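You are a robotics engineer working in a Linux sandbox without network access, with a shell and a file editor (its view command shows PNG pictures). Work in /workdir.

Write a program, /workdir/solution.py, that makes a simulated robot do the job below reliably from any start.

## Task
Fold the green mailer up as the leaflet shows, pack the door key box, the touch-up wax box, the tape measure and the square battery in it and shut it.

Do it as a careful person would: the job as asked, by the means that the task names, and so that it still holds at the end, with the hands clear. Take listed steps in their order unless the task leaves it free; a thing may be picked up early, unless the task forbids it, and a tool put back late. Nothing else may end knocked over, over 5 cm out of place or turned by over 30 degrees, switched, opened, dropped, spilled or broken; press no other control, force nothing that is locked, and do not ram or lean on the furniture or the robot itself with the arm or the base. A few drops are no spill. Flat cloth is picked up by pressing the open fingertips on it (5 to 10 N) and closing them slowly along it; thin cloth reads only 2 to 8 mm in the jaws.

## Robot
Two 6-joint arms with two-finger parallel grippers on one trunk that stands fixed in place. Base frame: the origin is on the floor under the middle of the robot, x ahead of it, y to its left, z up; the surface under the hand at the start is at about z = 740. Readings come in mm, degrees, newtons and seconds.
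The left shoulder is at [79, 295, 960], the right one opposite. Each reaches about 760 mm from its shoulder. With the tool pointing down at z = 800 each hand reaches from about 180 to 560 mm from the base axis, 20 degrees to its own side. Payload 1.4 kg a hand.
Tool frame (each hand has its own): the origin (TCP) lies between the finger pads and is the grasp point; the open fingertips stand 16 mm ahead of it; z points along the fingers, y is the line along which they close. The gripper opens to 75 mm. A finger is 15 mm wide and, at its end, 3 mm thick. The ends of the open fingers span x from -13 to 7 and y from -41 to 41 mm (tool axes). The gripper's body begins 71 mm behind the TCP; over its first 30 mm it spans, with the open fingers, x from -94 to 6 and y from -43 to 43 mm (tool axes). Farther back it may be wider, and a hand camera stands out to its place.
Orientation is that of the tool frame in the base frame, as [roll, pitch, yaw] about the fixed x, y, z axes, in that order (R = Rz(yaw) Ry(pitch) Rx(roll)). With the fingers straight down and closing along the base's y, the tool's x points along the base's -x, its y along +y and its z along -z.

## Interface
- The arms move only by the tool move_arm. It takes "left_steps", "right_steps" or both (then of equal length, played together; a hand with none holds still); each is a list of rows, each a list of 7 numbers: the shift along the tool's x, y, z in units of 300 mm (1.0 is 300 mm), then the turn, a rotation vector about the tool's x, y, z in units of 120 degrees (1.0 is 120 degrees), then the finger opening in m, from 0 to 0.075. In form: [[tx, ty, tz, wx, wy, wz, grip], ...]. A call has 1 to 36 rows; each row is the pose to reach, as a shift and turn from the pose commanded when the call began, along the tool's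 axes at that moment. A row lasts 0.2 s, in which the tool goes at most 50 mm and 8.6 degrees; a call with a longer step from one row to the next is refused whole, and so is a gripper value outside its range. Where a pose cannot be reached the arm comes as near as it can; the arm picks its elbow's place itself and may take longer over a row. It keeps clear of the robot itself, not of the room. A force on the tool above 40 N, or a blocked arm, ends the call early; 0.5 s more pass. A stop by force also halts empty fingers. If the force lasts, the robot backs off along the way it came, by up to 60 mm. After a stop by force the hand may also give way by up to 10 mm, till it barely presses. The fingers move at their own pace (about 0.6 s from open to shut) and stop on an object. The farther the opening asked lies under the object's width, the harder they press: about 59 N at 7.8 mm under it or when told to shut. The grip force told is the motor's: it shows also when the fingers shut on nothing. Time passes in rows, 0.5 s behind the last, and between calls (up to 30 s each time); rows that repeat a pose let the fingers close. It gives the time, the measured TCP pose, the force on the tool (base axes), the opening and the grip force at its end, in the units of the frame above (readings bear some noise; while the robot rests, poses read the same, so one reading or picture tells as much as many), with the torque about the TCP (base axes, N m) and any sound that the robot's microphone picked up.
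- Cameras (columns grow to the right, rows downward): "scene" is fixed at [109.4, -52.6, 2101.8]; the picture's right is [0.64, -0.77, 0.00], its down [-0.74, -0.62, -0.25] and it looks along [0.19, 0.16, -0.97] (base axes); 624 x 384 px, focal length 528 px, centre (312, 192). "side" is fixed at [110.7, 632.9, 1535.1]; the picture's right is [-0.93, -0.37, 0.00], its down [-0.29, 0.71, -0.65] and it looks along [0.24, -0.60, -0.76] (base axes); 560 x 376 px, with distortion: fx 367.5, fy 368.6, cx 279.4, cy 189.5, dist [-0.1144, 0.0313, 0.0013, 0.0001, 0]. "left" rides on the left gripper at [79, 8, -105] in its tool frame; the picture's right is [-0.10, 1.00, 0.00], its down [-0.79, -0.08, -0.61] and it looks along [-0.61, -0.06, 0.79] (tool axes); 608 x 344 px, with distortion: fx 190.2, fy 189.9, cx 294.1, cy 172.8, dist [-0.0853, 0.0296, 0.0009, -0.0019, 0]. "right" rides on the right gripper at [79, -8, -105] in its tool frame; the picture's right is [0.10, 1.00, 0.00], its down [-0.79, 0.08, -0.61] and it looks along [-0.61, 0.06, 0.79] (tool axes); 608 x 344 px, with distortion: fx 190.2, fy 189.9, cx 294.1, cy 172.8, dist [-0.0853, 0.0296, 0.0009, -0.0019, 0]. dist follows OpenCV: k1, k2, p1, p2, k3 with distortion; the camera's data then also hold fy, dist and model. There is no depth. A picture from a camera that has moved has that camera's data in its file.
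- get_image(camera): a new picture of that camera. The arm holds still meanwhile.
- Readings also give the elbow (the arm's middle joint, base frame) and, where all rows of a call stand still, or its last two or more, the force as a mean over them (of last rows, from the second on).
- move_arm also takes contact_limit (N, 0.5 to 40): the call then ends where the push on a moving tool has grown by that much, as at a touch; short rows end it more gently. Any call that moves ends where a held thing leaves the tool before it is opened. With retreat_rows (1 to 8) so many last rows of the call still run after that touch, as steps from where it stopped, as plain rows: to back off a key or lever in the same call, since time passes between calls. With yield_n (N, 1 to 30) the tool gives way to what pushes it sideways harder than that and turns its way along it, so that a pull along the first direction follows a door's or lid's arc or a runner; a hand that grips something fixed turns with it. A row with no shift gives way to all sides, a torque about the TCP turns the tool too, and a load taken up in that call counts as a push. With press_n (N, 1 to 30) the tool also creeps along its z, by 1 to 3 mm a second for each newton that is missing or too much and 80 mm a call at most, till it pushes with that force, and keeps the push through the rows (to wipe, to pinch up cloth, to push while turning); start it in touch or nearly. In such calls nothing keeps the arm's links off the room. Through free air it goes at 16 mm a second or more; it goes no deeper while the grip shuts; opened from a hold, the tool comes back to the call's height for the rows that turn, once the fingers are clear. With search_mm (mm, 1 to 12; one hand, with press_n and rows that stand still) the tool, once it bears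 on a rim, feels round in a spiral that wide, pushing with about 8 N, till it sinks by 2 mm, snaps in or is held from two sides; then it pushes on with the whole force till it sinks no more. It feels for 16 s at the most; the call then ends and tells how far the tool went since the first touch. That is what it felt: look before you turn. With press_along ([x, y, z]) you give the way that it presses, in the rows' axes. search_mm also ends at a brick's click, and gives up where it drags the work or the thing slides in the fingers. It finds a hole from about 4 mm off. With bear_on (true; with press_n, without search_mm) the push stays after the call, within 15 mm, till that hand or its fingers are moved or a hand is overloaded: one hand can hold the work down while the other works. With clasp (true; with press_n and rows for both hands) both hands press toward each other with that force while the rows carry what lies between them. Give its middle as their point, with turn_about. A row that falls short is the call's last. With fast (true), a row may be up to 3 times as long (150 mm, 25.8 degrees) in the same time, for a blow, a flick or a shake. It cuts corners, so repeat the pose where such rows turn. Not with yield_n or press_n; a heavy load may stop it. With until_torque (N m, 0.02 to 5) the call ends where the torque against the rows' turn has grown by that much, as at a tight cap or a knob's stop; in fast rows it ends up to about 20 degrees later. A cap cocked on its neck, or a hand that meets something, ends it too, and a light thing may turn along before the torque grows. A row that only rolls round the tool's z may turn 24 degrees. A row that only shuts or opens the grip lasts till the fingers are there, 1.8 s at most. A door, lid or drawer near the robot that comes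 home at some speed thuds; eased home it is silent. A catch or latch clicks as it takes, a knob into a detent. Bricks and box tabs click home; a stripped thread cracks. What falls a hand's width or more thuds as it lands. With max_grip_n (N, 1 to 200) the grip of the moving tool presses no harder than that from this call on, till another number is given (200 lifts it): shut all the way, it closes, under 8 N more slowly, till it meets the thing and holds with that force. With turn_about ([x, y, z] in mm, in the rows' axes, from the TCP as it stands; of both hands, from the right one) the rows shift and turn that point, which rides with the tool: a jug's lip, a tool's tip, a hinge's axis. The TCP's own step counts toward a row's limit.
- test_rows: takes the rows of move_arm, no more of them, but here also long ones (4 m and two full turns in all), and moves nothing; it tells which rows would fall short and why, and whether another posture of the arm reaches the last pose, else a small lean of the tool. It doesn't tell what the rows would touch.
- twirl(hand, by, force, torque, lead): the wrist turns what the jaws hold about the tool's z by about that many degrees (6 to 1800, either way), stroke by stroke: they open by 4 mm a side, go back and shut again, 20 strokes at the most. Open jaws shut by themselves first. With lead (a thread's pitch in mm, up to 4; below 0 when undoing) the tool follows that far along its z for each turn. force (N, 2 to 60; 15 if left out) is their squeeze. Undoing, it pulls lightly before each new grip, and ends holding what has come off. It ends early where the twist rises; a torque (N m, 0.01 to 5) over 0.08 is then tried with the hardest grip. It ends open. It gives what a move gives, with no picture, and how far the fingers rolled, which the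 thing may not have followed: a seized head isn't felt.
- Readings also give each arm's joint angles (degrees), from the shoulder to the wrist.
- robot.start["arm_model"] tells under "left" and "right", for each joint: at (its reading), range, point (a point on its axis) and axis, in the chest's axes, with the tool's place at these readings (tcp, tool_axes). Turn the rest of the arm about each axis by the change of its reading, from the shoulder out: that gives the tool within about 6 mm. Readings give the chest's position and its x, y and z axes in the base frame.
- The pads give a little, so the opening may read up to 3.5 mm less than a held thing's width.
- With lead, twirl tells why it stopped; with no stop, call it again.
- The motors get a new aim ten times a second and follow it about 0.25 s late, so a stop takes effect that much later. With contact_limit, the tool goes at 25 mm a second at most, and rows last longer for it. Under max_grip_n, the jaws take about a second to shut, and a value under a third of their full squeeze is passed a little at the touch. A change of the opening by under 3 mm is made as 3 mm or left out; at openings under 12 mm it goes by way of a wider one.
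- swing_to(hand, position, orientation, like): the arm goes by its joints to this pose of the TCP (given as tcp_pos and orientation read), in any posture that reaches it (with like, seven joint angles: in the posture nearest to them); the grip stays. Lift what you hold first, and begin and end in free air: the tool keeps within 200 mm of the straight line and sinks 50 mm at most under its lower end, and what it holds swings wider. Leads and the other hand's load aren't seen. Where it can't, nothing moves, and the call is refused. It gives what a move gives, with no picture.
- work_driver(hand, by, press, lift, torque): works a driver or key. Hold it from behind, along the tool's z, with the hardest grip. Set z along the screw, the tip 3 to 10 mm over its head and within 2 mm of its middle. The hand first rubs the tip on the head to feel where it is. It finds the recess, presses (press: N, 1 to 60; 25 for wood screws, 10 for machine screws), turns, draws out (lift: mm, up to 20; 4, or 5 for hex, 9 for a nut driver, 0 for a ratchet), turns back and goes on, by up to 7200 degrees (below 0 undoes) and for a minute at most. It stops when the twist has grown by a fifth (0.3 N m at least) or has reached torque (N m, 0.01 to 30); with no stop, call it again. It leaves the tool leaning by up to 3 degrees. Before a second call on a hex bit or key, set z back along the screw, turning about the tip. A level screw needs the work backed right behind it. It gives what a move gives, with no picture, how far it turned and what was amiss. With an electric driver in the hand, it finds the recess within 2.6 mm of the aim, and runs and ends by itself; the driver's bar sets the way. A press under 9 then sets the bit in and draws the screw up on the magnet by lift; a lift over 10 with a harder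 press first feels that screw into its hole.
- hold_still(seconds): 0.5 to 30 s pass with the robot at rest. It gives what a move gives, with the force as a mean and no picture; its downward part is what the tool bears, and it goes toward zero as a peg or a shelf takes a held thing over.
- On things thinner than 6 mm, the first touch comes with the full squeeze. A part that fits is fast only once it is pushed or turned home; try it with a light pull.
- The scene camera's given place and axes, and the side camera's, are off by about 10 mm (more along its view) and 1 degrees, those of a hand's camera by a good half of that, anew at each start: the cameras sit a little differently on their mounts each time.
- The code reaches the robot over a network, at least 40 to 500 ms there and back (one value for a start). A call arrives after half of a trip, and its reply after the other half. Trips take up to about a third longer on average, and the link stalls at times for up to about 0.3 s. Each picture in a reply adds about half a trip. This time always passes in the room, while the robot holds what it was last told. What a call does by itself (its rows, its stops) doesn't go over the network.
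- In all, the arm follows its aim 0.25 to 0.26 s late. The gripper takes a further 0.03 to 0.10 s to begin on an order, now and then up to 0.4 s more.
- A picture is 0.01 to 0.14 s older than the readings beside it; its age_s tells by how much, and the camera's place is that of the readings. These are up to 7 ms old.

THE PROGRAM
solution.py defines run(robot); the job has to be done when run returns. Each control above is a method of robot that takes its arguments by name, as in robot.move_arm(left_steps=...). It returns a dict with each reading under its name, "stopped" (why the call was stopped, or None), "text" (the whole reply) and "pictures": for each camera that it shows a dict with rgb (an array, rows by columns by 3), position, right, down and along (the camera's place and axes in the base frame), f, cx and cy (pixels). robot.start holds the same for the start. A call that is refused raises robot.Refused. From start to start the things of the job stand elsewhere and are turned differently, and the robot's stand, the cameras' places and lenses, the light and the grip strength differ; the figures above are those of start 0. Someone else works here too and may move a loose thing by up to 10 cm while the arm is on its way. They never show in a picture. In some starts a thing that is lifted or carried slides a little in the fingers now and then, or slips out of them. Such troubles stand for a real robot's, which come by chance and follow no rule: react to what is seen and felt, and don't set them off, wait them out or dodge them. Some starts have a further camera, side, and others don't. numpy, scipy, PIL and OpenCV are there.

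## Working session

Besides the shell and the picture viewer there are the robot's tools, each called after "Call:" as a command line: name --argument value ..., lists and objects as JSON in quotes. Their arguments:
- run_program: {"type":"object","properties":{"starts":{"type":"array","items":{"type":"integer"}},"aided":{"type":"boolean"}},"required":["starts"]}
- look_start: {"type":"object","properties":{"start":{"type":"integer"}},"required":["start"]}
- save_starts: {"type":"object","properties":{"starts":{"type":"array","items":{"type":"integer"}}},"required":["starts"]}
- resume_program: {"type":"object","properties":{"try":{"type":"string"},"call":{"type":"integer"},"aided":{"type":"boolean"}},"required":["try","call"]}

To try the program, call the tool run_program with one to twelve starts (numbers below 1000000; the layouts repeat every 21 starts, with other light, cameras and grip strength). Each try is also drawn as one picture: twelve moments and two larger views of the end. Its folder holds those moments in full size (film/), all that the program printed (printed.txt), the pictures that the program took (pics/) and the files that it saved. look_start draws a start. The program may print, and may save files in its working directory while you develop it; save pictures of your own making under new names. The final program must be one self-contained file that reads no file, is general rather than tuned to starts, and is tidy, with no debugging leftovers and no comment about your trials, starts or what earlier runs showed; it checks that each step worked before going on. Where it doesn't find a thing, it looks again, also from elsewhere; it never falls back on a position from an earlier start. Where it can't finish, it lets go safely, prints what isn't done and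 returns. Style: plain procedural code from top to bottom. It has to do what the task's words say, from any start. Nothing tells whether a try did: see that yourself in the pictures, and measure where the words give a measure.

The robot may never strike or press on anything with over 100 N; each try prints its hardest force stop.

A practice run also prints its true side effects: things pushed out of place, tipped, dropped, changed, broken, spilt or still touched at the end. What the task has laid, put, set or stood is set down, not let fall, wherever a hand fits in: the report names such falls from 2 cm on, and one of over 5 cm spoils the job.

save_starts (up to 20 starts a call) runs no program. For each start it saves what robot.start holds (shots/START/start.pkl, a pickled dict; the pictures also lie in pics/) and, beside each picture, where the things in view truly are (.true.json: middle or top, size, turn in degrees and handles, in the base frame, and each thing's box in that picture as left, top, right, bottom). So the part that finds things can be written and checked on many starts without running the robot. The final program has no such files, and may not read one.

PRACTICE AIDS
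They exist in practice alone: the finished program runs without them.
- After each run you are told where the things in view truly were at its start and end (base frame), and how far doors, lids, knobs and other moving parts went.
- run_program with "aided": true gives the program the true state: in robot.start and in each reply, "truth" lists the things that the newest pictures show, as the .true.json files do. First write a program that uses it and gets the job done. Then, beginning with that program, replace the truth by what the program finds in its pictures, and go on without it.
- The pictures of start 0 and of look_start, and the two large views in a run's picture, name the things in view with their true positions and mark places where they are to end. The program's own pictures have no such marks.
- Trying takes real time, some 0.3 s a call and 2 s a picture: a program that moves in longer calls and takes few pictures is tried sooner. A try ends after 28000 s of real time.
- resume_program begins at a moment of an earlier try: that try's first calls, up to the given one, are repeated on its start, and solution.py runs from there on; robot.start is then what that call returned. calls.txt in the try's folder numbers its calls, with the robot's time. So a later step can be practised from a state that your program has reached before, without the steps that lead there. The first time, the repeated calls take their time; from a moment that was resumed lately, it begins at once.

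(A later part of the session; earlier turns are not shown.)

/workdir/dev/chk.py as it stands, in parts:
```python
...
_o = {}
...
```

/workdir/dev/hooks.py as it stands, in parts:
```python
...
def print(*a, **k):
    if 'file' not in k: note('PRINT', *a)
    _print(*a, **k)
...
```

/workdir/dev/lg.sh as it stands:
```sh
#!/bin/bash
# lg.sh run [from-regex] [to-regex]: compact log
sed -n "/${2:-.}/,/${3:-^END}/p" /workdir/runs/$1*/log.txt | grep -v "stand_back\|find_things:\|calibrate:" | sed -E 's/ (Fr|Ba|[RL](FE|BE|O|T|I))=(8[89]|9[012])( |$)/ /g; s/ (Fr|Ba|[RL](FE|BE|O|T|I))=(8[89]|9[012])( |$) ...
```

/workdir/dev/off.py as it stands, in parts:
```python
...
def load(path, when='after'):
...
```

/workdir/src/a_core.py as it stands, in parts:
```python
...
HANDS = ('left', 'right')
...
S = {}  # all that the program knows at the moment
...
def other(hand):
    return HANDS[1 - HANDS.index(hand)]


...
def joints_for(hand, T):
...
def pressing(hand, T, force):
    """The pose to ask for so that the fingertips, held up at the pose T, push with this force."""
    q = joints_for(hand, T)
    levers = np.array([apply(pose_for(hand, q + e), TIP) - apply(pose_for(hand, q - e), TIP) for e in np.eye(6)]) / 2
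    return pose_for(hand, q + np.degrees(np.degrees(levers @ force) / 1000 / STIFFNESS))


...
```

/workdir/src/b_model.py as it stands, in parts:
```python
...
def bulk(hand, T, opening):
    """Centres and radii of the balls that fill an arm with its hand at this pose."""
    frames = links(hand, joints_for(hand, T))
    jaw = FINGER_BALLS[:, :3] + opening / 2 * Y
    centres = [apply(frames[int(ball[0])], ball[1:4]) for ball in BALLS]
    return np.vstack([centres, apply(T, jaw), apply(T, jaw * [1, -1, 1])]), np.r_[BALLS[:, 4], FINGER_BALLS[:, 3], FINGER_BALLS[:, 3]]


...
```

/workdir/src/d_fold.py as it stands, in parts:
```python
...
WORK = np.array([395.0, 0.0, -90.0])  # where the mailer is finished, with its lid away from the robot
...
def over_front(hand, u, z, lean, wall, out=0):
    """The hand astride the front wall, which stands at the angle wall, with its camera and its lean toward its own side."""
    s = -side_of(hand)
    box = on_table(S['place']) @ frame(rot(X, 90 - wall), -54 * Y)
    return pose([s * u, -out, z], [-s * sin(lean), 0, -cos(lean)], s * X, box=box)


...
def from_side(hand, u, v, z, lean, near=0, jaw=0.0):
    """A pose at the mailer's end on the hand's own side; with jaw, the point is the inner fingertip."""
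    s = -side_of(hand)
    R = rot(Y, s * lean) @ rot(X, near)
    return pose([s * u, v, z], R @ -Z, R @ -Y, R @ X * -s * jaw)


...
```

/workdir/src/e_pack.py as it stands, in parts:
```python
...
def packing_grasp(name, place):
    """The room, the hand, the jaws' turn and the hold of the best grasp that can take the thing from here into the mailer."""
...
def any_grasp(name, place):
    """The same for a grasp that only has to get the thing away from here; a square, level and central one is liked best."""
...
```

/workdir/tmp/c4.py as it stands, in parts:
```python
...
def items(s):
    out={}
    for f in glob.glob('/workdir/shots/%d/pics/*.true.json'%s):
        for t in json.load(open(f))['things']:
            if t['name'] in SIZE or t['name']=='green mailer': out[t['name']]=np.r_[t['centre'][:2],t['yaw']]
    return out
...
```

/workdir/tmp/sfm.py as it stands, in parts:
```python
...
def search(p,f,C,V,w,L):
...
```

```bash
cd /workdir; grep "THING square\|SPOT square" runs/054_start22/log.txt runs/049_start1/log.txt | cut -c1-170; python3 - <<'E'
exec(open('/workdir/dev/off.py').read())
f=sorted(glob.glob('runs/054_start22/survey_*'))[-1]
d=load(f); print(S['things'], S['place'])
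n='square battery'; p=S['things'].get(n)
print(packing_grasp(n,p)[:3], any_grasp(n,p)[:3])
E
```

```text
runs/054_start22/log.txt:THING square battery [ 270.  -339.7   -6. ] true [ 268.4 -338.7  -33.3] [748.   0.] in box [ 244.9 -154.6]
runs/054_start22/log.txt:THING square battery [ 270.3 -336.7   -1. ] true [ 268.4 -338.7  -33.3] [748.   0.] in box [ 333.2 -117.1]
runs/054_start22/log.txt:   SPOT square battery 6.5 [ 264.7 -340.   -31.7] true [ 268.4 -338.7  -33.3]
runs/054_start22/log.txt:THING square battery [ 270.3 -336.3   -6. ] true [ 268.4 -338.7  -33.3] [748.   0.] in box [ 335.  -114.4]
runs/054_start22/log.txt:   SPOT square battery 6.4 [ 263.  -340.3  -31.7] true [ 268.4 -338.7  -33.3]
runs/054_start22/log.txt:THING square battery [ 271.  -337.3    0. ] true [ 268.4 -338.7  -33.3] [748.   0.] in box [ 336.  -112.7]
runs/054_start22/log.txt:   SPOT square battery 6.6 [ 262.7 -340.3  -31.7] true [ 268.4 -338.7  -33.3]
runs/054_start22/log.txt:THING square battery [ 271.3 -336.     0. ] true [ 268.4 -338.7  -33.3] [748.   0.] in box [ 334.7 -112.9]
runs/054_start22/log.txt:   SPOT square battery 6.4 [ 264.  -340.   -31.7] true [ 268.4 -338.7  -33.3]
runs/054_start22/log.txt:THING square battery [ 269.3 -338.    -6. ] true [ 268.4 -338.7  -33.3] [748.   0.] in box [ 336.5 -114.2]
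runs/054_start22/log.txt:   SPOT square battery 6.5 [ 263.7 -340.3  -32.7] true [ 268.4 -338.7  -33.3]
runs/054_start22/log.txt:THING square battery [ 269.  -338.3   -6. ] true [ 268.4 -338.7  -33.3] [748.   0.] in box [ 337.1 -115. ]
runs/049_start1/log.txt:THING square battery [ 269.3 -321.7   10.9] true [ 268.5 -338.   -33.3] [748.   0.] in box [ 229.  -149.3]
runs/049_start1/log.txt:THING square battery [ 275.3 -318.7  -31.7] true [ 268.5 -338.   -33.3] [748.   0.] in box [ 314.1 -117.2]
runs/049_start1/log.txt:   SPOT square battery 6.4 [ 264.7 -340.   -32.7] true [ 268.5 -338.   -33.3]
runs/049_start1/log.txt:   SPOT square battery 6.2 [ 264.3 -340.   -33.7] true [ 268.5 -338.   -33.3]
runs/049_start1/log.txt:THING square battery [373. -42. -92.] true [374.9 -46.5 -89.3] [751.   0.] in box [ 39.7 -22.3]
{'square battery': array([ 263.7, -340.3,  -32.7])} [403.2  -8.4 -93.3]
(np.float64(-0.6480949596500238), 'right', 270) (np.float64(23.356410764496502), 'right', 90)
```

View /workdir/runs/054_start22/film.png

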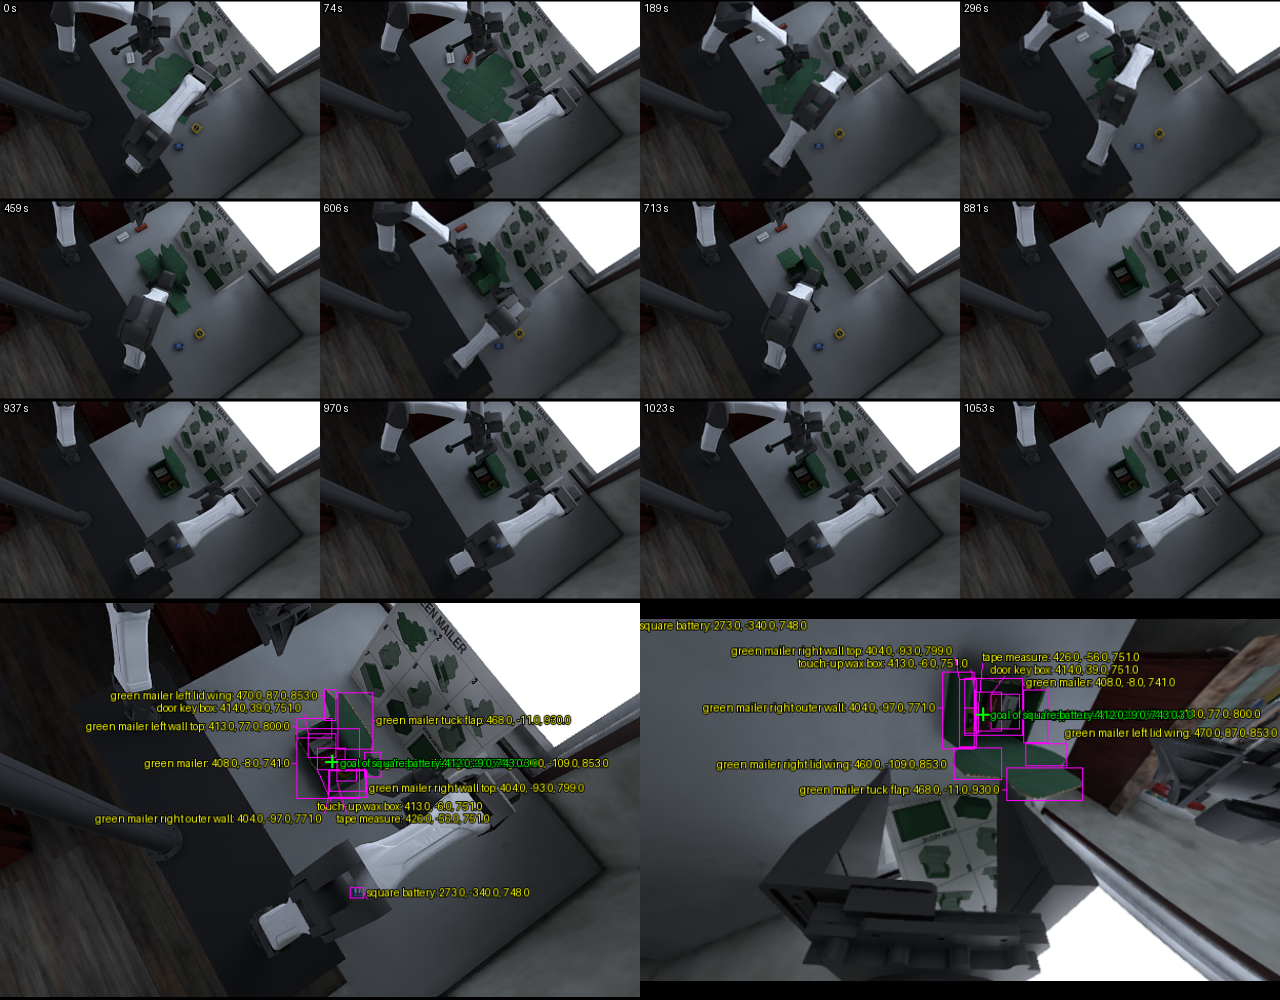

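```bash
cd /workdir; W=170 dev/lg.sh 054_start5 "ATTEMPT closing the left" | grep -v "release_front\|take_front:[4578]" | cut -c1-160 | head -75
```

```text
ATTEMPT closing the left side wall call 338 t679
343 t691 find_command:4 l(-219,-4,211) w75 F(1,-1,-4) box(398,7,-89) LFE=98 RT=93
344 t693 find_command:4 l(-220,7,229) w75 F(-2,1,2) box(398,7,-89) RT=93 RI=86
SURVEY 347 (397,8,-89) err [-0.2  1.   0.2] RFE=90/90 LFE=96 LBE=95/88 RO=90/90 RT=90/93 RI=90/86 cpu 1.1
353 t704 slide_mailer:5 r(51,-57,38) w3 F(-2,4,-2) box(395,2,-89) LFE=98 RT=93 RI=86
354 t707 take_front:12 r(46,-55,36) w3 F(-1,3,11) box(395,1,-89) LFE=98 RT=93 RI=86
SURVEY 357 (393,1,-90) err [-1.3  0.2 -0.7] Fr=88/90 Ba=90/88 RFE=90/90 LFE=96/98 RBE=90/90 LBE=95 RO=90/90 RT=90/93 RI=90/86 cpu 0.6
358 t710 roll:3 l(-201,-10,110) w0 F(1,0,2) box(395,1,-89) RBE=90 RT=93 RI=86
359 t713 get_under_flap:4 l(-239,-30,28) w0 F(0,0,3) r(44,-56,67) w3 F(1,0,-4) box(393,1,-89)^31/1 RBE=90 RT=93 RI=86
360 t715 get_under_flap:5 l(-196,-31,6) w0 F(0,-1,2) box(391,0,-89)^30/1 RBE=90 RT=93 RI=86
361 t719 get_under_flap:6 l(-166,-14,43) w0 F(-4,4,-4) r(52,-58,35) w3 F(1,0,16) box(392,-6,-91) LFE=98 LO=22 RT=93 LT=10 RI=86 LI=9
363 t730 crease_wall_top:4 l(-64,-8,60) w0 F(-2,-3,14) box(392,-6,-91) LFE=98 RT=93 LT=87 RI=86
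364 t734 crease_wall_top:5 l(-148,-6,63) w0 F(3,-5,4) box(392,-6,-91) LFE=98 LO=51 RT=93 LT=49 RI=86
365 t735 roll_side_wall:2 l(-159,-2,62) w0 F(1,-4,2) box(392,-6,-91) LBE=88 LO=51 RT=93 LT=49 RI=86
366 t737 roll_side_wall:6 l(-112,-12,82) w40 F(-1,6,-4) box(392,-6,-91) LFE=98 LO=56 RT=93 LT=49 RI=86
367 t739 roll_side_wall:6 l(-86,-12,77) w67/7 F(-5,1,7) box(392,-6,-91) LFE=98 LO=70 RT=93 LT=42 RI=86
368 t741 roll_side_wall:6 l(-75,-7,44) w70/3 F(-5,1,4) box(393,-6,-91) LFE=98 LO=51 RT=93 LT=83 RI=86 LI=7
370 t744 roll_side_wall:6 l(-71,-4,34) w62/3 F(-1,6,-5) box(393,-6,-91) LFE=98 LO=47 RT=93 LT=98 RI=86 LI=9
372 t747 roll_side_wall:6 l(-72,-4,28) w55/10 F(0,1,0) box(392,-6,-91) LFE=98 LO=54 RT=93 LT=30 RI=86 
373 t748 roll_side_wall:6 l(-68,-5,27) w51 F(-2,-3,1) box(392,-5,-91) LFE=98 LBE=129 LO=65 RT=93 RI=86 LI=119
374 t750 roll_side_wall:6 l(-64,-3,31) w51 F(-8,-3,3) box(393,-6,-91)^4/2 LFE=98 LBE=146 LO=70 RT=93 RI=86 LI=119
375 t751 roll_side_wall:6 l(-62,-1,36) w51 F(-10,-5,5) box(394,-6,-92)^7/4 LFE=98 LBE=147 LO=71 RT=93 LT=-3 RI=86 LI=119
376 t752 roll_side_wall:6 l(-60,0,38) w51 F(-13,-6,8) box(394,-7,-92)^8/5 LFE=98 LBE=149 LO=74 RT=93 LT=-3 RI=86 LI=118
377 t753 seat_side_wall:5 l(-66,0,35) w51 F(8,5,-7) box(394,-5,-91)^6/3 LFE=98 LBE=142 LO=73 RT=93 LT=-3 RI=86 LI=118
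378 t755 seat_side_wall:6 l(-67,0,35) w51 F(5,0,-8) box(394,-4,-91)^6/4 LFE=98 LBE=142 LO=72 RT=93 LT=-3 RI=86 LI=118
379 t757 seat_side_wall:8 l(-64,-1,42) w53 F(-12,-6,11) box(396,-2,-92)^12/8 LFE=98 LBE=148 LO=77 RT=93 RI=87 LI=113
380 t758 seat_side_wall:8 l(-72,-1,34) w55 F(-12,-4,8) box(396,-2,-92)^10/7 LFE=98 LBE=150 LO=79 RT=93 LT=9 RI=87 LI=105
381 t760 seat_side_wall:9 l(-80,-2,24) w55 F(7,5,-8) box(394,-1,-90)^5/3 LFE=98 LO=71 LT=15 RI=87 LI=102
382 t762 seat_side_wall:5 l(-84,-5,40) w55 F(5,6,-8) box(392,8,-90)^10/6 LFE=98 LO=60 LT=5 RI=87 LI=101
383 t763 seat_side_wall:6 l(-84,-5,41) w55 F(7,6,-9) box(392,8,-90)^10/6 LFE=98 LO=60 LT=5 RI=87 LI=101
384 t767 seat_side_wall:8 l(-90,-13,23) w55 F(-6,-3,3) box(390,10,-89)^5/3 LFE=98 LBE=115 LO=73 LT=16 RI=87 LI=102
385 t768 seat_side_wall:8 l(-84,-12,21) w55 F(-9,-3,6) box(390,9,-89)^4/3 LFE=98 LBE=130 LO=83 LT=13 RI=87 LI=103
386 t771 seat_side_wall:9 l(-82,-6,33) w55 F(6,7,-10) box(391,8,-90)^9/5 LFE=98 LO=76 LT=9 RI=87 LI=102
387 t773 seat_side_wall:5 l(-85,-7,41) w55 F(6,7,-8) box(391,9,-90)^11/6 LFE=98 LO=59 LT=4 RI=87 LI=101
388 t774 seat_side_wall:6 l(-85,-7,42) w55 F(4,2,-10) box(391,10,-90)^11/6 LFE=98 LO=59 LT=4 RI=87 LI=101
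389 t779 seat_side_wall:8 l(-90,-16,22) w55 F(-6,-1,6) box(389,11,-89)^5/3 LFE=98 LBE=132 LO=73 LT=15 RI=87 LI=103
390 t781 seat_side_wall:8 l(-84,-16,22) w55 F(-13,-3,10) box(389,10,-89)^5/3 LFE=98 LBE=139 LO=82 LT=11 RI=87 LI=104
391 t784 seat_side_wall:9 l(-82,-8,34) w55 F(6,6,-10) box(391,8,-90)^10/5 LFE=98 LO=75 LT=9 RI=87 LI=101
392 t786 seat_side_wall:5 l(-87,-10,41) w55 F(5,5,-6) box(390,9,-90)^11/6 LFE=98 LO=54 LT=6 RI=87 LI=101
393 t787 seat_side_wall:6 l(-86,-11,41) w55 F(2,1,-8) box(390,9,-90)^11/6 LFE=98 LO=54 LT=5 RI=87 LI=101
394 t792 seat_side_wall:8 l(-90,-18,20) w55 F(-10,-1,8) box(387,10,-88)^4/2 LFE=98 LBE=140 LO=71 LT=15 RI=87 LI=102
395 t794 seat_side_wall:8 l(-85,-18,21) w55 F(-12,-2,12) box(388,9,-89)^4/2 LFE=98 LBE=146 LO=80 LT=11 RI=87 LI=103
396 t797 seat_side_wall:9 l(-83,-11,31) w55 F(7,5,-11) box(390,7,-90)^9/5 LFE=98 LO=75 LT=10 RI=87 LI=99
397 t798 seat_side_wall:5 l(-86,-13,42) w55 F(6,5,-8) box(389,10,-89)^12/7 LFE=98 LO=62 LT=5 RI=87 LI=99
398 t800 seat_side_wall:6 l(-87,-12,42) w55 F(3,0,-9) box(389,11,-89)^12/7 LFE=98 LO=61 LT=5 RI=87 LI=99
399 t804 seat_side_wall:8 l(-94,-23,19) w55 F(-6,1,3) box(385,11,-88)^4/2 LFE=98 LBE=124 LO=70 LT=18 RI=87 LI=100
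400 t806 seat_side_wall:8 l(-88,-21,19) w55 F(-11,-3,7) box(386,10,-88)^3/2 LFE=98 LBE=137 LO=80 LT=13 RI=87 LI=102
401 t809 seat_side_wall:9 l(-83,-12,36) w55 F(6,6,-10) box(388,8,-90)^11/6 LFE=98 LO=73 LT=10 RI=87 LI=99
402 t811 seat_side_wall:5 l(-89,-14,42) w55 F(4,4,-5) box(388,9,-89)^12/7 LFE=98 LO=52 LT=7 RI=87 LI=99
403 t813 seat_side_wall:6 l(-88,-14,42) w55 F(1,0,-6) box(388,9,-89)^12/7 LFE=98 LO=52 LT=6 RI=87 LI=99
404 t818 seat_side_wall:8 l(-92,-24,16) w55 F(-9,-2,10) box(384,9,-88) LFE=98 LBE=141 LO=70 LT=16 LI=102
405 t820 seat_side_wall:8 l(-87,-23,16) w55 F(-14,-2,13) box(385,9,-88) LFE=98 LBE=147 LO=79 LT=10 LI=104
406 t823 seat_side_wall:9 l(-83,-15,29) w55 F(8,6,-10) box(387,5,-90)^8/5 LFE=98 LO=75 LT=11 LI=98
407 t825 seat_side_wall:5 l(-86,-16,38) w55 F(6,6,-9) box(387,9,-89)^11/6 LFE=98 LO=66 LT=7 LI=97
408 t826 seat_side_wall:6 l(-86,-15,38) w55 F(3,3,-10) box(388,10,-89)^11/6 LFE=98 LO=66 LT=7 LI=97
409 t831 seat_side_wall:8 l(-94,-28,13) w55 F(-6,2,7) box(382,9,-87) LFE=98 LBE=129 LO=69 LT=16 LI=102
410 t833 seat_side_wall:8 l(-88,-26,14) w55 F(-14,-3,12) box(383,8,-88) LFE=98 LBE=140 LO=79 LT=11 LI=104
411 t837 seat_side_wall:9 l(-83,-16,32) w55 F(7,5,-10) box(386,6,-90)^9/5 LFE=98 LO=73 LT=11 LI=97
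412 t838 seat_side_wall:10 l(-82,-16,34) w55 F(3,3,-11) box(387,6,-90)^10/5 LFE=98 LO=73 LT=11 LI=97
413 t839 seat_side_wall:11 l(-99,-17,91) w55 F(6,7,-6) box(391,31,-86)^37/22 LFE=98 LO=48 LT=3 LI=97
415 t844 find_command:4 l(-228,-7,213) w75 F(2,0,-3) box(392,30,-87)^33/20 LFE=98 LT=13 LI=56
416 t846 find_command:4 l(-228,2,231) w75 F(0,0,3) box(392,30,-87)^33/20 Li=-7 LFE=98 RI=88
420 t855 survey:6 l(-316,-20,185) w75 F(1,0,2) box(394,29,-87)^32/19 Li=-7 LFE=98 RI=88
SURVEY FAILED the mailer is not to be made out
PRINT Not done: the mailer is not to be made out. The mailer is not packed and shut.
423 t862 let_go:12 l(-316,-20,184) w75 F(1,-1,2) box(394,27,-87)^30/18 Li=-7 LFE=98 RI=88
424 t865 let_go:13 l(-394,72,289) w75 F(5,-8,-5) box(395,27,-87)^29/18 Li=-7 LFE=98 RI=88
425 t867 let_go:12 r(40,-57,37) w18 F(1,1,-4) box(379,-3,-75) Li=-6 LFE=98 RT=92 
426 t870 let_go:13 r(86,-55,151) w18 F(-1,-1,-4) box(382,-4,-73) Li=-6 RT=92 
428 t876 find_command:4 r(229,-11,214) w75 F(0,0,-2) box(382,-4,-73) RT=92 LT=13 LI=56
429 t878 find_command:4 r(228,1,231) w75 F(0,0,2) box(382,-4,-73) Li=-6 LO=41 LT=13 LI=56
END t878 calls 429
```

```bash
cd /workdir; W=170 dev/lg.sh 054_start32 "ATTEMPT closing the right" "ATTEMPT packing the door" | grep -v "release_front\|take_front:[4578]\|find_command" | sed -E 's/ (LFE|RFE)=9[0-9]//g; s/ box\([0-9,-]*\)//' | cut -c1-130 | awk '!/seat_side_wall:(5|6|9)/' | head -120
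```

```text
ATTEMPT closing the right side wall call 207 t529
208 t534 roll:3 r(199,-8,108) w0 F(-1,-1,2) Fr=82 Ba=65 LFE=100 
209 t537 right_back_wall:3 r(74,78,30) w0 F(0,1,2) Fr=82 Ba=68 LFE=100 
210 t542 right_back_wall:4 r(78,50,29) w0 F(2,2,4) Fr=84 LFE=100 
211 t545 right_back_wall:5 r(76,83,33) w0 F(1,0,2) Fr=82 Ba=86 LFE=100 
212 t548 right_back_wall:6 r(198,-4,51) w0 F(2,6,-3) Fr=82 Ba=86 LFE=100 
213 t550 get_under_flap:4 l(-44,-56,66) w3 F(0,-2,-4) r(239,-31,26) w0 F(-1,0,2)^15/15 Fr=73 Ba=82 LFE=100 
214 t552 get_under_flap:5 r(198,-31,4) w0 F(2,0,2)^15/14 Fr=74 Ba=82 LFE=100 
215 t557 get_under_flap:6 l(-52,-58,36) w3 F(-2,-3,15) r(166,-17,41) w0 F(5,5,-3) LFE=100 RO=19 RT=12 RI=11
217 t569 crease_wall_top:4 r(64,-9,60) w0 F(2,-2,15) LFE=100 RBE=95 RT=80 RI=7
218 t573 crease_wall_top:5 r(151,-5,63) w0 F(-2,-5,3) LFE=100 RO=50 RT=45
219 t576 right_back_wall:3 r(72,83,32) w0 F(1,1,2) Ba=82 LFE=100 RO=50 RT=45
220 t582 right_back_wall:4 r(77,46,26) w0 F(1,1,4)^3/2 LFE=100 RO=50 RT=45
221 t584 right_back_wall:5 r(75,82,32) w0 F(0,1,2) Ba=86 LFE=100 RO=50 RT=45
222 t587 right_back_wall:6 r(196,-4,49) w0 F(3,5,-4) Ba=86 LFE=100 RO=50 RT=45
223 t588 roll_side_wall:2 r(160,-18,58) w0 F(3,4,-3) LFE=100 RO=50 RT=45
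224 t591 roll_side_wall:6 r(112,-14,81) w40 F(3,5,-4) LFE=100 RO=59 RT=45
225 t594 roll_side_wall:6 r(84,-14,66) w66 F(3,1,3) LFE=100 RO=72 RT=58 RI=3
226 t595 roll_side_wall:6 r(66,-9,50) w72 F(1,3,-1) LFE=100 RO=81 RT=73 RI=6
227 t597 roll_side_wall:6 r(62,-9,40) w64 F(0,3,-3) LFE=100 RT=84 RI=8
228 t599 roll_side_wall:6 r(61,-5,38) w54 F(1,-2,0) Ba=84 LFE=100 RT=91 RI=15
229 t601 roll_side_wall:6 r(65,-5,31) w43 F(2,-3,3) Ba=85 LFE=100 RT=95 RI=34
230 t603 roll_side_wall:6 r(69,-4,29) w28 F(4,-5,4) Ba=86 LFE=100 RT=98 RI=50
231 t604 roll_side_wall:6 r(72,-4,29) w20/10 F(4,-5,3) LFE=100 RT=98 RI=62
232 t606 roll_side_wall:6 r(72,-5,29) w19 F(7,-5,5) Ba=86 LFE=100 RT=98 RI=63
235 t612 seat_side_wall:8 r(73,-7,32) w19 F(11,-3,7) Ba=85 LFE=100 RBE=94 RI=74
236 t614 seat_side_wall:8 r(72,-4,35) w23 F(13,-4,10) Ba=85 LFE=100 RBE=94 RI=74
241 t626 seat_side_wall:8 r(75,-10,46) w12 F(6,-2,16) LFE=100 RBE=93 RT=74 RI=97
242 t628 seat_side_wall:8 r(75,-10,45) w14 F(8,-4,17) LFE=100 RBE=93 RT=74 RI=97
PRINT Trouble with closing the right side wall: stopped in row 2 (right hand): the force on the tool passed its limit at 40 N (the
244 t632 let_go:12 l(-50,-58,37) w19 F(-1,-2,1) Fr=84 LFE=100 RT=76 RI=95
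245 t636 let_go:13 l(-98,-60,148) w19 F(0,0,-3) Fr=84 Ba=85 RT=76 RI=95
246 t637 let_go:12 r(76,-12,34) w40 F(1,0,1) Fr=83 Ba=85 RT=74 RI=78
247 t641 let_go:13 r(55,-44,149) w39 F(1,1,-2) Fr=83 RFE=87 RT=57 RI=55
SURVEY 255 (381,9,-90) err [-1.8 -0.3 -0.7] Ba=79 Li=5 RFE=101/99 LBE=93/89 RO=115/52 RT=0/57 RI=0/55 cpu 1.6
261 t670 slide_mailer:5 l(-33,-40,42) w3 F(-2,-6,2) Ba=81 RFE=87 
262 t673 take_front:12 l(-46,-57,38) w3 F(0,2,14) Ba=81 RFE=87 
SURVEY 265 (394,0,-90) err [ 2.5  0.7 -0.2] Fr=88/88 Ba=79/81 RFE=101/87/99 LBE=93/89 RO=115 RT=0 RI=0 cpu 0.5
266 t678 roll:3 r(202,-10,110) w0 F(-1,0,3) Ba=81 RFE=87 RT=57 RI=54
267 t682 right_back_wall:3 r(73,85,38) w0 F(1,-5,3) Ba=81 RO=52 RT=57 RI=54
268 t687 right_back_wall:4 r(79,47,28) w0 F(2,2,4) RFE=87 RO=51 RT=57 RI=54
269 t689 right_back_wall:5 r(76,84,38) w0 F(0,2,2) Ba=86 RO=52 RT=57 RI=54
270 t692 right_back_wall:6 r(198,-3,51) w0 F(2,5,-4) Ba=86 RO=52 RT=57 RI=54
272 t706 crease_wall_top:4 r(67,-10,61) w0 F(2,-4,16) RBE=96 RO=54 RT=73 RI=44
273 t710 crease_wall_top:5 r(152,-2,63) w0 F(-2,-4,3) RO=52 RT=57 RI=54
274 t713 right_back_wall:3 r(75,85,40) w0 F(0,-3,4) Ba=86 RO=52 RT=57 RI=54
275 t718 right_back_wall:4 r(77,48,31) w0 F(1,1,4) RO=51 RT=57 RI=54
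276 t721 right_back_wall:5 r(76,84,37) w0 F(0,1,3) Ba=86 RO=51 RT=57 RI=54
277 t724 right_back_wall:6 r(199,-8,49) w0 F(1,3,-3) Ba=86 RO=51 RT=57 RI=54
278 t725 roll_side_wall:2 r(161,-16,57) w0 F(2,5,-3) RO=51 RT=57 RI=54
279 t728 roll_side_wall:6 r(114,-13,82) w40 F(2,5,-3) RO=51 RT=57 RI=54
280 t730 roll_side_wall:6 r(87,-12,66) w66 F(3,0,3) RO=75 RT=57 RI=54
281 t732 roll_side_wall:6 r(74,-9,45) w72 F(4,2,2) RO=81 RT=56 RI=54
282 t734 roll_side_wall:6 r(71,-9,35) w64 F(1,4,0) RO=77 RT=59 RI=55
284 t737 roll_side_wall:6 r(71,-8,31) w52 F(3,-1,-1) Ba=85 RBE=94 RO=83 RT=45 RI=80
285 t740 roll_side_wall:6 r(74,-9,25) w40 F(3,-2,2) Ba=85 RO=86 RT=66 RI=74
286 t742 roll_side_wall:6 r(78,-9,23) w28 F(4,-4,1) Ba=85 RT=76 RI=80
287 t743 roll_side_wall:6 r(82,-9,22) w18 F(6,-4,2) Ba=85 RT=81 RI=87
288 t745 roll_side_wall:6 r(84,-9,22) w13/8 F(5,-3,3) Ba=85 RT=70 RI=105
291 t751 seat_side_wall:8 r(86,-11,28) w10 F(12,-5,6) RT=79 RI=102
292 t753 seat_side_wall:8 r(86,-10,28) w15 F(14,-5,8) RT=93 RI=87 heard: click, click
294 t757 seat_side_wall:10 r(86,-10,32) w24 F(3,-3,0) RT=91 
295 t759 seat_side_wall:11 r(106,-16,99) w30 F(-3,4,2) RT=91 
296 t762 press_side_wall:3 r(74,-8,72) w0 F(1,-2,3) RT=91 
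297 t766 press_side_wall:4 r(71,-8,55) w0 F(1,2,19) RT=93 RI=87
298 t770 press_side_wall:5 r(172,-17,107) w0 F(-1,0,-4) 
SURVEY 303 (393,0,-90) err [ 1.3  0.2 -0.2] Fr=88/89 Ba=87/88 RFE=101/90/99 LBE=93/89 RT=96 RI=91/87 cpu 1.3
ATTEMPT closing the left side wall call 303 t778
SURVEY 312 (397,-4,-90) err [ 3.1 -1.6  0.1]/90 RBE=90/89 LBE=93 RO=90/90 RT=90/92 RI=90/87 cpu 1.0
318 t811 slide_mailer:5 r(38,-54,41) w3 F(-1,6,-3) RI=87
319 t814 take_front:12 r(43,-55,38) w3 F(0,4,14) RI=87
SURVEY 322 (399,-1,-90) err [ 1.9 -0.8  0.9] Fr=88/90 Ba=90/88/90/99 RBE=90/90 LBE=93 RO=90/90 RT=90/92 RI=90/87 cpu 0.7
323 t819 roll:3 l(-201,-9,109) w0 F(0,1,2) RBE=90 RI=87
324 t822 get_under_flap:4 l(-240,-29,26) w0 F(0,1,3) r(43,-56,68) w3 F(-1,-1,-4)^29/1 RBE=90 RI=87
325 t824 get_under_flap:5 l(-196,-30,5) w0 F(0,-2,3)^27/1 RBE=90 RI=87
326 t828 get_under_flap:6 l(-171,-13,42) w0 F(-7,3,-2) r(50,-57,38) w3 F(2,-1,14) LO=16 LT=14 RI=87 LI=12
328 t841 crease_wall_top:4 l(-65,-5,62) w0 F(-1,-3,14) RT=92 LT=87 RI=87
329 t845 crease_wall_top:5 l(-149,-2,64) w0 F(3,-5,2) LO=50 LT=50 RI=87
330 t846 roll_side_wall:2 l(-160,-1,61) w0 F(2,-4,2) LO=50 LT=50 RI=87
331 t849 roll_side_wall:6 l(-115,-12,81) w40 F(-2,5,-4) LO=54 LT=50 RI=87
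332 t851 roll_side_wall:6 l(-84,-11,69) w66 F(-2,1,3) LO=66 LT=64 RI=87 LI=3
333 t853 roll_side_wall:6 l(-66,-9,52) w72 F(-2,1,5) LO=76 LT=78 RI=87 LI=6
334 t855 roll_side_wall:6 l(-61,-8,43) w64 F(1,4,-3) LO=87 LT=86 RI=87 LI=7
335 t856 roll_side_wall:6 l(-61,-7,37) w54 F(0,-1,-2) RT=92 LT=98 RI=87 LI=10
336 t859 roll_side_wall:6 l(-64,-6,34) w43 F(-2,-3,2) RT=92 LT=99 RI=87 LI=27
337 t861 roll_side_wall:6 l(-68,-4,31) w29 F(-1,-2,4) RT=92 LT=99 RI=87 LI=48
338 t862 roll_side_wall:6 l(-71,-4,30) w20/7 F(-4,-5,4) LBE=90 LT=99 RI=87 LI=61
339 t864 roll_side_wall:6 l(-70,-5,31) w19 F(-6,-6,4) LBE=89 LT=99 RI=87 LI=61
342 t870 seat_side_wall:8 l(-74,-8,35) w19 F(-10,-4,9) LBE=94 LT=89 RI=87 LI=73
343 t872 seat_side_wall:8 l(-74,-7,37) w23 F(-12,-4,12) LBE=95 LT=89 RI=87 LI=73
348 t884 seat_side_wall:8 l(-79,-10,47) w13 F(-7,-1,17) LBE=94 LT=74 RI=87 LI=95
349 t886 seat_side_wall:8 l(-78,-10,45) w16 F(-8,-5,18) LBE=94 LT=74 RI=87 LI=95
353 t898 seat_side_wall:8 l(-80,-10,50) w11 F(-5,0,21) LBE=93 LT=74 RI=87 LI=96
354 t901 seat_side_wall:8 l(-78,-10,49) w14 F(-7,-2,21) LBE=94 LT=74 RI=87 LI=96
PRINT Trouble with closing the left side wall: stopped in row 2 (right hand): the arm was blocked (forearm on the other arm); the 
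356 t904 let_go:12 l(-79,-10,37) w37 F(-2,-1,0) LBE=89 LT=73 RI=87 LI=86
357 t906 let_go:13 l(-82,-19,76) w37 F(1,0,3)^3/1 LBE=89 LO=53 LT=60 RI=87 LI=60 STOP stopped in row 7 (right hand): the arm was b
358 t908 let_go:12 r(45,-57,43) w19 F(0,-1,0) LBE=89 LO=52 LT=59 LI=59
359 t912 let_go:13 r(90,-56,156) w19 F(-2,0,-3) LO=52 LT=59 LI=59
SURVEY 367 (412,20,-97) err [ 1.6 -0.2 -0. ] Ba=86/89 LBE=93/89 RO=90/90 LO=120/46 RT=90/92 LT=-1/54 LI=-0/53 cpu 2.1
373 t942 slide_mailer:5 r(69,-60,39) w3 F(-5,4,-3) LFE=89 RI=88
374 t944 take_front:12 r(42,-56,37) w3 F(0,3,14) LFE=89 RI=88
SURVEY 377 (396,-2,-90) err [ 1.1 -2.3 -0.3] Fr=88/90 Ba=86/88/90/89 RBE=90/90 LBE=93 RO=90/90 LO=120 RT=90/92 LT=-1 RI=90/88 LI=-
378 t950 roll:3 l(-203,-8,110) w0 F(1,1,2) RBE=90 LT=54 LI=53
380 t964 crease_wall_top:4 l(-67,-5,63) w0 F(-2,-4,16) LFE=107 LBE=107 LO=49 LT=66 LI=55
381 t968 crease_wall_top:5 l(-149,-4,62) w0 F(2,-4,1) LFE=100 LO=48 LT=58 LI=58
382 t970 roll_side_wall:2 l(-160,-4,61) w0 F(3,-6,2) LFE=100 LO=48 LT=58 LI=58
383 t972 roll_side_wall:6 l(-112,-11,81) w40 F(-2,5,-3) LFE=100 LO=48 LT=58 LI=58
384 t975 roll_side_wall:6 l(-88,-4,88) w65 F(-9,-1,11) LFE=116 LO=48 LT=74 LI=46
385 t977 roll_side_wall:6 l(-52,-3,93) w71 F(-6,-2,15) LFE=161 LO=83 LT=67 LI=40
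386 t978 roll_side_wall:6 l(-41,0,86) w64 F(-4,-2,11) LFE=162 LO=86 LT=58 LI=49
387 t980 roll_side_wall:6 l(-36,7,78) w54 F(-2,-4,10) LFE=161 LO=87 LT=54 LI=53
388 t982 roll_side_wall:6 l(-37,9,69) w41 F(-3,-9,15) LFE=160 RT=92 LT=49 LI=58
389 t984 roll_side_wall:6 l(-37,12,62) w28 F(-1,-7,13) LFE=160 RT=92 LT=48 LI=60
390 t985 roll_side_wall:6 l(-40,13,60) w18 F(-2,-6,13) LFE=160 RT=92 LT=47 LI=61
391 t987 roll_side_wall:6 l(-43,13,58) w12 F(0,-6,15) LFE=160 RT=92 LT=45 LI=63
394 t993 seat_side_wall:8 l(-53,12,58) w0 F(0,-4,15) LFE=157 RT=92 LT=47 LI=61
395 t995 seat_side_wall:8 l(-50,11,57) w0 F(-3,-6,15) LFE=156 RT=92 LT=45 LI=63
399 t1005 seat_side_wall:8 l(-73,7,61) w0 F(-1,-1,19) LFE=102 LO=64 LT=45 LI=74
400 t1008 seat_side_wall:8 l(-70,7,61) w0 F(-4,-2,18) LFE=105 LBE=94 LO=64 LT=43 LI=76
```

```bash
cd /workdir; cat > dev/seat.py <<'E'
import re,sys,glob
for f in sorted(sum((glob.glob('/workdir/runs/%s*/log.txt'%p) for p in sys.argv[1:]),[])):
    out=[];k=0
    def flush():
        if out: print(f.split('/')[3][:3]+'_'+f.split('/')[3][9:], side, ' '.join(out))
        out.clear()
    for l in open(f):
        m=re.match(r'\s+(\d+) t\d+ (roll_side_wall|seat_side_wall):(\d+) ([lr])\((-?\d+),(-?\d+),(-?\d+)\) w(\d+)(\S*) F\((-?\d+),(-?\d+),(-?\d+)\)(.*)',l)
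        if not m:
            if 'SURVEY' in l: flush(); k=0
            continue
        side=m[4]; P=side.upper()
        g=lambda n:(re.search(' %s%s=(-?\\d+)'%(P,n),m[13]) or [0,'0'])[1]
        s='%d,%s w%s T%s I%s%s'%(abs(int(m[5])),m[7],m[8],g('T'),g('I'),'*'*m[13].count('click'))
        if m[2][0]=='r': out[:]=['['+s+']']
        elif m[3] in '68' and k<7: out.append(('| ' if m[3]=='6' else '> ')+s); k+=1
    flush()
E
python3 dev/seat.py 053 054 | cut -c1-200
```

```text
053_14 r [75,28 w19 T94 I67] | 80,33 w12 T73 I101 > 82,31 w11 T78 I102 > 82,31 w15 T91 I89**
053_14 l [73,27 w20 T97 I63] | 80,32 w12 T73 I101 > 80,29 w10 T78 I102 > 80,30 w14 T83 I98**
053_17 r [73,28 w19 T95 I67] | 79,35 w12 T75 I97 > 78,33 w10 T77 I103 > 79,32 w14 T91 I90**
053_17 l [69,31 w18 T97 I64] | 74,36 w13 T79 I90 > 75,35 w10 T81 I100** > 76,34 w14 T95 I86
053_18 r [74,28 w19 T98 I63] | 77,31 w18 T92 I71 > 80,32 w10 T77 I103 > 80,31 w15 T95 I86**
053_18 l [72,28 w19 T98 I62] | 76,31 w17 T92 I71 > 74,32 w18 T85 I79 > 73,34 w20 T84 I79
053_19 r [72,28 w20 T98 I62] | 79,35 w13 T77 I93 > 76,35 w13 T71 I101 > 79,35 w15 T92 I88**
053_19 l [73,30 w20 T99 I61] | 78,33 w14 T80 I88 > 76,33 w16 T76 I93 > 80,33 w16 T82 I99**
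053_7 r [72,29 w19 T96 I65] | 79,35 w11 T72 I103 > 78,33 w10 T77 I103 > 78,32 w15 T88 I92**
053_7 l [73,29 w19 T97 I63] | 80,32 w12 T74 I99 > 80,31 w10 T77 I103 > 81,31 w15 T86 I94**
054_17 r [73,28 w19 T96 I65] | 79,32 w12 T73 I100 > 79,30 w10 T77 I103 > 79,31 w15 T88 I92**
054_17 l [69,29 w18 T97 I64] | 75,34 w12 T75 I97 > 75,33 w10 T76 I104 > 77,32 w15 T90 I90**
054_19 r [74,27 w20 T97 I64] | 82,34 w12 T73 I101 > 81,33 w10 T78 I102 > 82,32 w14 T95 I86**
054_19 l [73,30 w20 T99 I61] | 79,33 w15 T82 I85 > 77,34 w16 T77 I90 > 81,34 w15 T80 I100**
054_22 r [74,29 w19 T95 I66] | 79,34 w13 T75 I96 > 79,32 w10 T76 I104 > 80,32 w15 T93 I87**
054_22 l [72,29 w20 T98 I62] | 76,32 w18 T92 I71 > 74,33 w18 T85 I78 > 79,34 w15 T76 I104
054_29 r [73,29 w19 T95 I67] | 79,33 w13 T76 I95 > 78,32 w10 T76 I104 > 78,32 w13 T86 I94**
054_29 l [70,29 w19 T97 I64] | 75,34 w14 T81 I87 > 73,34 w15 T76 I92 > 77,34 w15 T78 I103
054_32 r [72,29 w19 T98 I63] | 76,32 w18 T94 I67 > 73,32 w19 T88 I74 > 72,35 w23 T88 I74 | 79,48 w12 T77 I93 > 75,46 w12 T74 I97 > 75,45 w14 T74 I97
054_32 r [84,22 w13 T70 I105] | 87,30 w12 T72 I102 > 86,28 w10 T79 I102 > 86,28 w15 T93 I87**
054_32 l [70,31 w19 T99 I61] | 74,33 w18 T95 I66 > 74,35 w19 T89 I73 > 74,37 w23 T89 I73 | 79,47 w12 T78 I91 > 79,47 w13 T74 I95 > 78,45 w16 T74 I95 | 81,52 w11 T77 I93
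054_32 l [43,58 w12 T45 I63] | 52,59 w0 T47 I61 > 53,58 w0 T47 I61 > 50,57 w0 T45 I63 | 75,64 w0 T57 I61 > 73,61 w0 T45 I74 > 70,61 w0 T43 I76 | 82,64 w0 T58 I60
054_32 l | 87,38 w10 T70 I110 > 88,36 w11 T86 I95** > 88,35 w15 T95 I86
054_41 r [71,31 w18 T98 I63] | 74,36 w16 T96 I65 > 70,35 w17 T90 I71 > 70,35 w22 T90 I72 | 78,50 w11 T75 I96 > 74,47 w11 T72 I99 > 75,46 w11 T80 I100**
054_41 l [68,29 w19 T96 I65] | 75,35 w12 T74 I99 > 75,33 w10 T77 I103 > 76,32 w15 T90 I91**
054_44 r [75,28 w19 T95 I66] | 80,34 w12 T74 I99 > 80,33 w10 T79 I102 > 81,33 w14 T93 I87**
054_44 l [70,28 w20 T96 I65] | 78,35 w12 T74 I98 > 79,34 w10 T80 I101** > 80,34 w15 T93 I87
054_5 r [75,28 w20 T96 I65] | 81,36 w11 T71 I105 > 81,34 w10 T77 I103 > 82,33 w15 T89 I92**
054_5 l [60,38 w51 T-3 I118] | 67,35 w51 T-3 I118 > 64,42 w53 T0 I113 > 72,34 w55 T9 I105 | 84,41 w55 T5 I101 > 90,23 w55 T16 I102 > 84,21 w55 T13 I103 | 85,42 w55 T4 I101
```

```bash
cd /workdir; cat > tmp/c2.py <<'E'
SRC='a_core b_model d_fold'
exec(open('/workdir/dev/chk.py').read())
S['place']=WORK.copy()
def gaps(h,T,w,H,W=3):
    a=_o['hand_parts'](h,T,w); b=_o['hand_parts'](other(h),H,W)
    r=sorted((cKDTree(P).query(Q)[0].min(),k,j) for k,P in a.items() for j,Q in b.items())[:3]
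    (c,ra),(d,rb)=bulk(h,T,w),bulk(other(h),H,W)
    D=np.linalg.norm(c[:,None]-d,axis=2)-ra[:,None]-rb; i,j=np.unravel_index(D.argmin(),D.shape)
    return ' '.join('%s~%s %.0f'%(k,j,g) for g,k,j in r)+' | bulk %.0f %d %d'%(D.min(),i,j)
for u,lean,wall in ((44,36,88),(46,42,88),(48,42,88),(46,46,88),(44,36,82)):
  for h in HANDS:
    H=over_front(other(h),u,38,lean,wall); Hp=pressing(other(h),H,-12*Z)
    T=from_side(h,85,-5,36,-20,25); Tp=pressing(h,T,-8*Z)
    print(u,lean,wall,h,joints_for(other(h),H),'\n   ',gaps(h,T,14,H),'\n   ',gaps(h,Tp,14,Hp))
E
python3 tmp/c2.py; W=150 dev/lg.sh 054_start32 "ATTEMPT closing the left" | grep "seat_side_wall\|let_go" | sed -n 6,18p | cut -c1-220; grep -h "STOP" runs/054_start32/log.txt | cut -c1-60,150-300
```

```text
44 36 88 left [ 34.4  24.2 126.    6.1  62.  -50.2] 
    w15~w15 5 w16~w15 12 w15~body 14 | bulk -20 19 19 
    w15~w15 2 w16~w15 19 w15~w16 32 | bulk -15 19 19
44 36 88 right [ 34.4  24.2 126.    6.1  62.  -50.2] 
    w15~w15 6 w15~body 14 w16~body 16 | bulk -20 19 19 
    w15~w15 5 w16~w15 24 w15~w16 35 | bulk -15 19 19
46 42 88 left [ 31.5  23.7 130.1  -0.4  56.2 -51. ] 
    w15~w15 3 w15~body 20 w16~body 26 | bulk -3 19 19 
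    w15~w15 13 w16~w15 43 w15~body 46 | bulk 5 19 19
46 42 88 right [ 31.5  23.7 130.1  -0.4  56.2 -51. ] 
    w15~w15 6 w15~body 18 w16~body 25 | bulk -3 19 19 
    w15~w15 13 w16~w15 44 w15~body 45 | bulk 5 19 19
48 42 88 left [ 31.2  23.6 130.3  -0.3  56.  -51.4] 
    w15~w15 5 w15~body 20 w16~body 27 | bulk -1 19 19 
    w15~w15 15 w16~w15 45 w15~body 47 | bulk 7 19 19
48 42 88 right [ 31.2  23.6 130.3  -0.3  56.  -51.4] 
    w15~w15 7 w15~body 18 w16~body 26 | bulk -1 19 19 
    w15~w15 14 w15~body 46 w16~w15 46 | bulk 7 19 19
46 46 88 left [ 29.7  24.  132.4  -4.9  52.2 -51.2] 
    w15~w15 16 w15~body 22 w16~body 32 | bulk 9 19 19 
    w15~w15 26 w15~body 52 w16~w15 55 | bulk 18 19 19
46 46 88 right [ 29.7  24.  132.4  -4.9  52.2 -51.2] 
    w15~w15 14 w15~body 21 w16~body 32 | bulk 9 19 19 
    w15~w15 23 w15~body 51 w16~w15 57 | bulk 18 19 19
44 36 82 left [ 36.7  21.2 132.4  -2.5  66.2 -49.7] 
    w15~w15 6 w16~body 18 w16~w15 18 | bulk -3 19 19 
    w15~w15 7 w16~w15 23 w18~w15 43 | bulk 2 19 19
44 36 82 right [ 36.7  21.2 132.4  -2.5  66.2 -49.7] 
    w15~w15 4 w16~w15 16 w16~body 18 | bulk -3 19 19 
    w15~w15 10 w16~w15 20 w18~w15 40 | bulk 2 19 19
346 t878 seat_side_wall:5 l(-77,-6,48) w17 F(6,4,-1) box(398,-9,-92) LBE=89 LT=74 RI=87 LI=80
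347 t880 seat_side_wall:6 l(-79,-7,47) w12 F(6,2,-1) box(398,-8,-92) LBE=89 LT=78 RI=87 
348 t884 seat_side_wall:8 l(-79,-10,47) w13 F(-7,-1,17) box(398,-8,-91) LFE=94 LBE=94 LT=74 RI=87 LI=95
349 t886 seat_side_wall:8 l(-78,-10,45) w16 F(-8,-5,18) box(398,-8,-91) LFE=94 LBE=94 LT=74 RI=87 LI=95
350 t890 seat_side_wall:9 l(-84,-8,46) w21 F(5,2,-1) box(398,-8,-91) LBE=90 LT=71 RI=87 LI=104
351 t892 seat_side_wall:5 l(-79,-6,52) w18 F(5,4,0) box(398,-8,-91) LBE=89 LO=87 LT=69 RI=87 LI=74
352 t893 seat_side_wall:6 l(-81,-6,52) w11 F(6,4,0) box(398,-7,-91) LBE=89 LT=77 RI=87 LI=93
353 t898 seat_side_wall:8 l(-80,-10,50) w11 F(-5,0,21) box(398,-7,-91) LFE=94 LBE=93 LT=74 RI=87 LI=96
354 t901 seat_side_wall:8 l(-78,-10,49) w14 F(-7,-2,21) box(398,-7,-91) LFE=94 LBE=94 LT=74 RI=87 LI=96
355 t902 seat_side_wall:9 l(-79,-10,36) w21/5 F(-2,-1,0) box(398,-7,-91) LBE=91 LT=72 RI=87 LI=99 STOP stopped in row 2 (right hand): the arm was bloc
356 t904 let_go:12 l(-79,-10,37) w37 F(-2,-1,0) box(398,-7,-91) LBE=89 LT=73 RI=87 LI=86
357 t906 let_go:13 l(-82,-19,76) w37 F(1,0,3) box(395,-4,-91)^3/1 LBE=89 LO=53 LT=60 RI=87 LI=60 STOP stopped in row 7 (right hand): the arm was block
358 t908 let_go:12 r(45,-57,43) w19 F(0,-1,0) box(395,-4,-91) LBE=89 LO=52 LT=59 LI=59
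  243 t630 seat_side_wall:9 r(77,-12,34) w24 F(0,0,1) box(39ht hand): the force on the tool passed its limit at 40 N (the reading
  355 t902 seat_side_wall:9 l(-79,-10,36) w21/5 F(-2,-1,0) bd in row 2 (right hand): the arm was blocked (forearm on the other arm); the command
  357 t906 let_go:13 l(-82,-19,76) w37 F(1,0,3) box(395,-4,-w 7 (right hand): the arm was blocked; the commanded pose is now the measured
```

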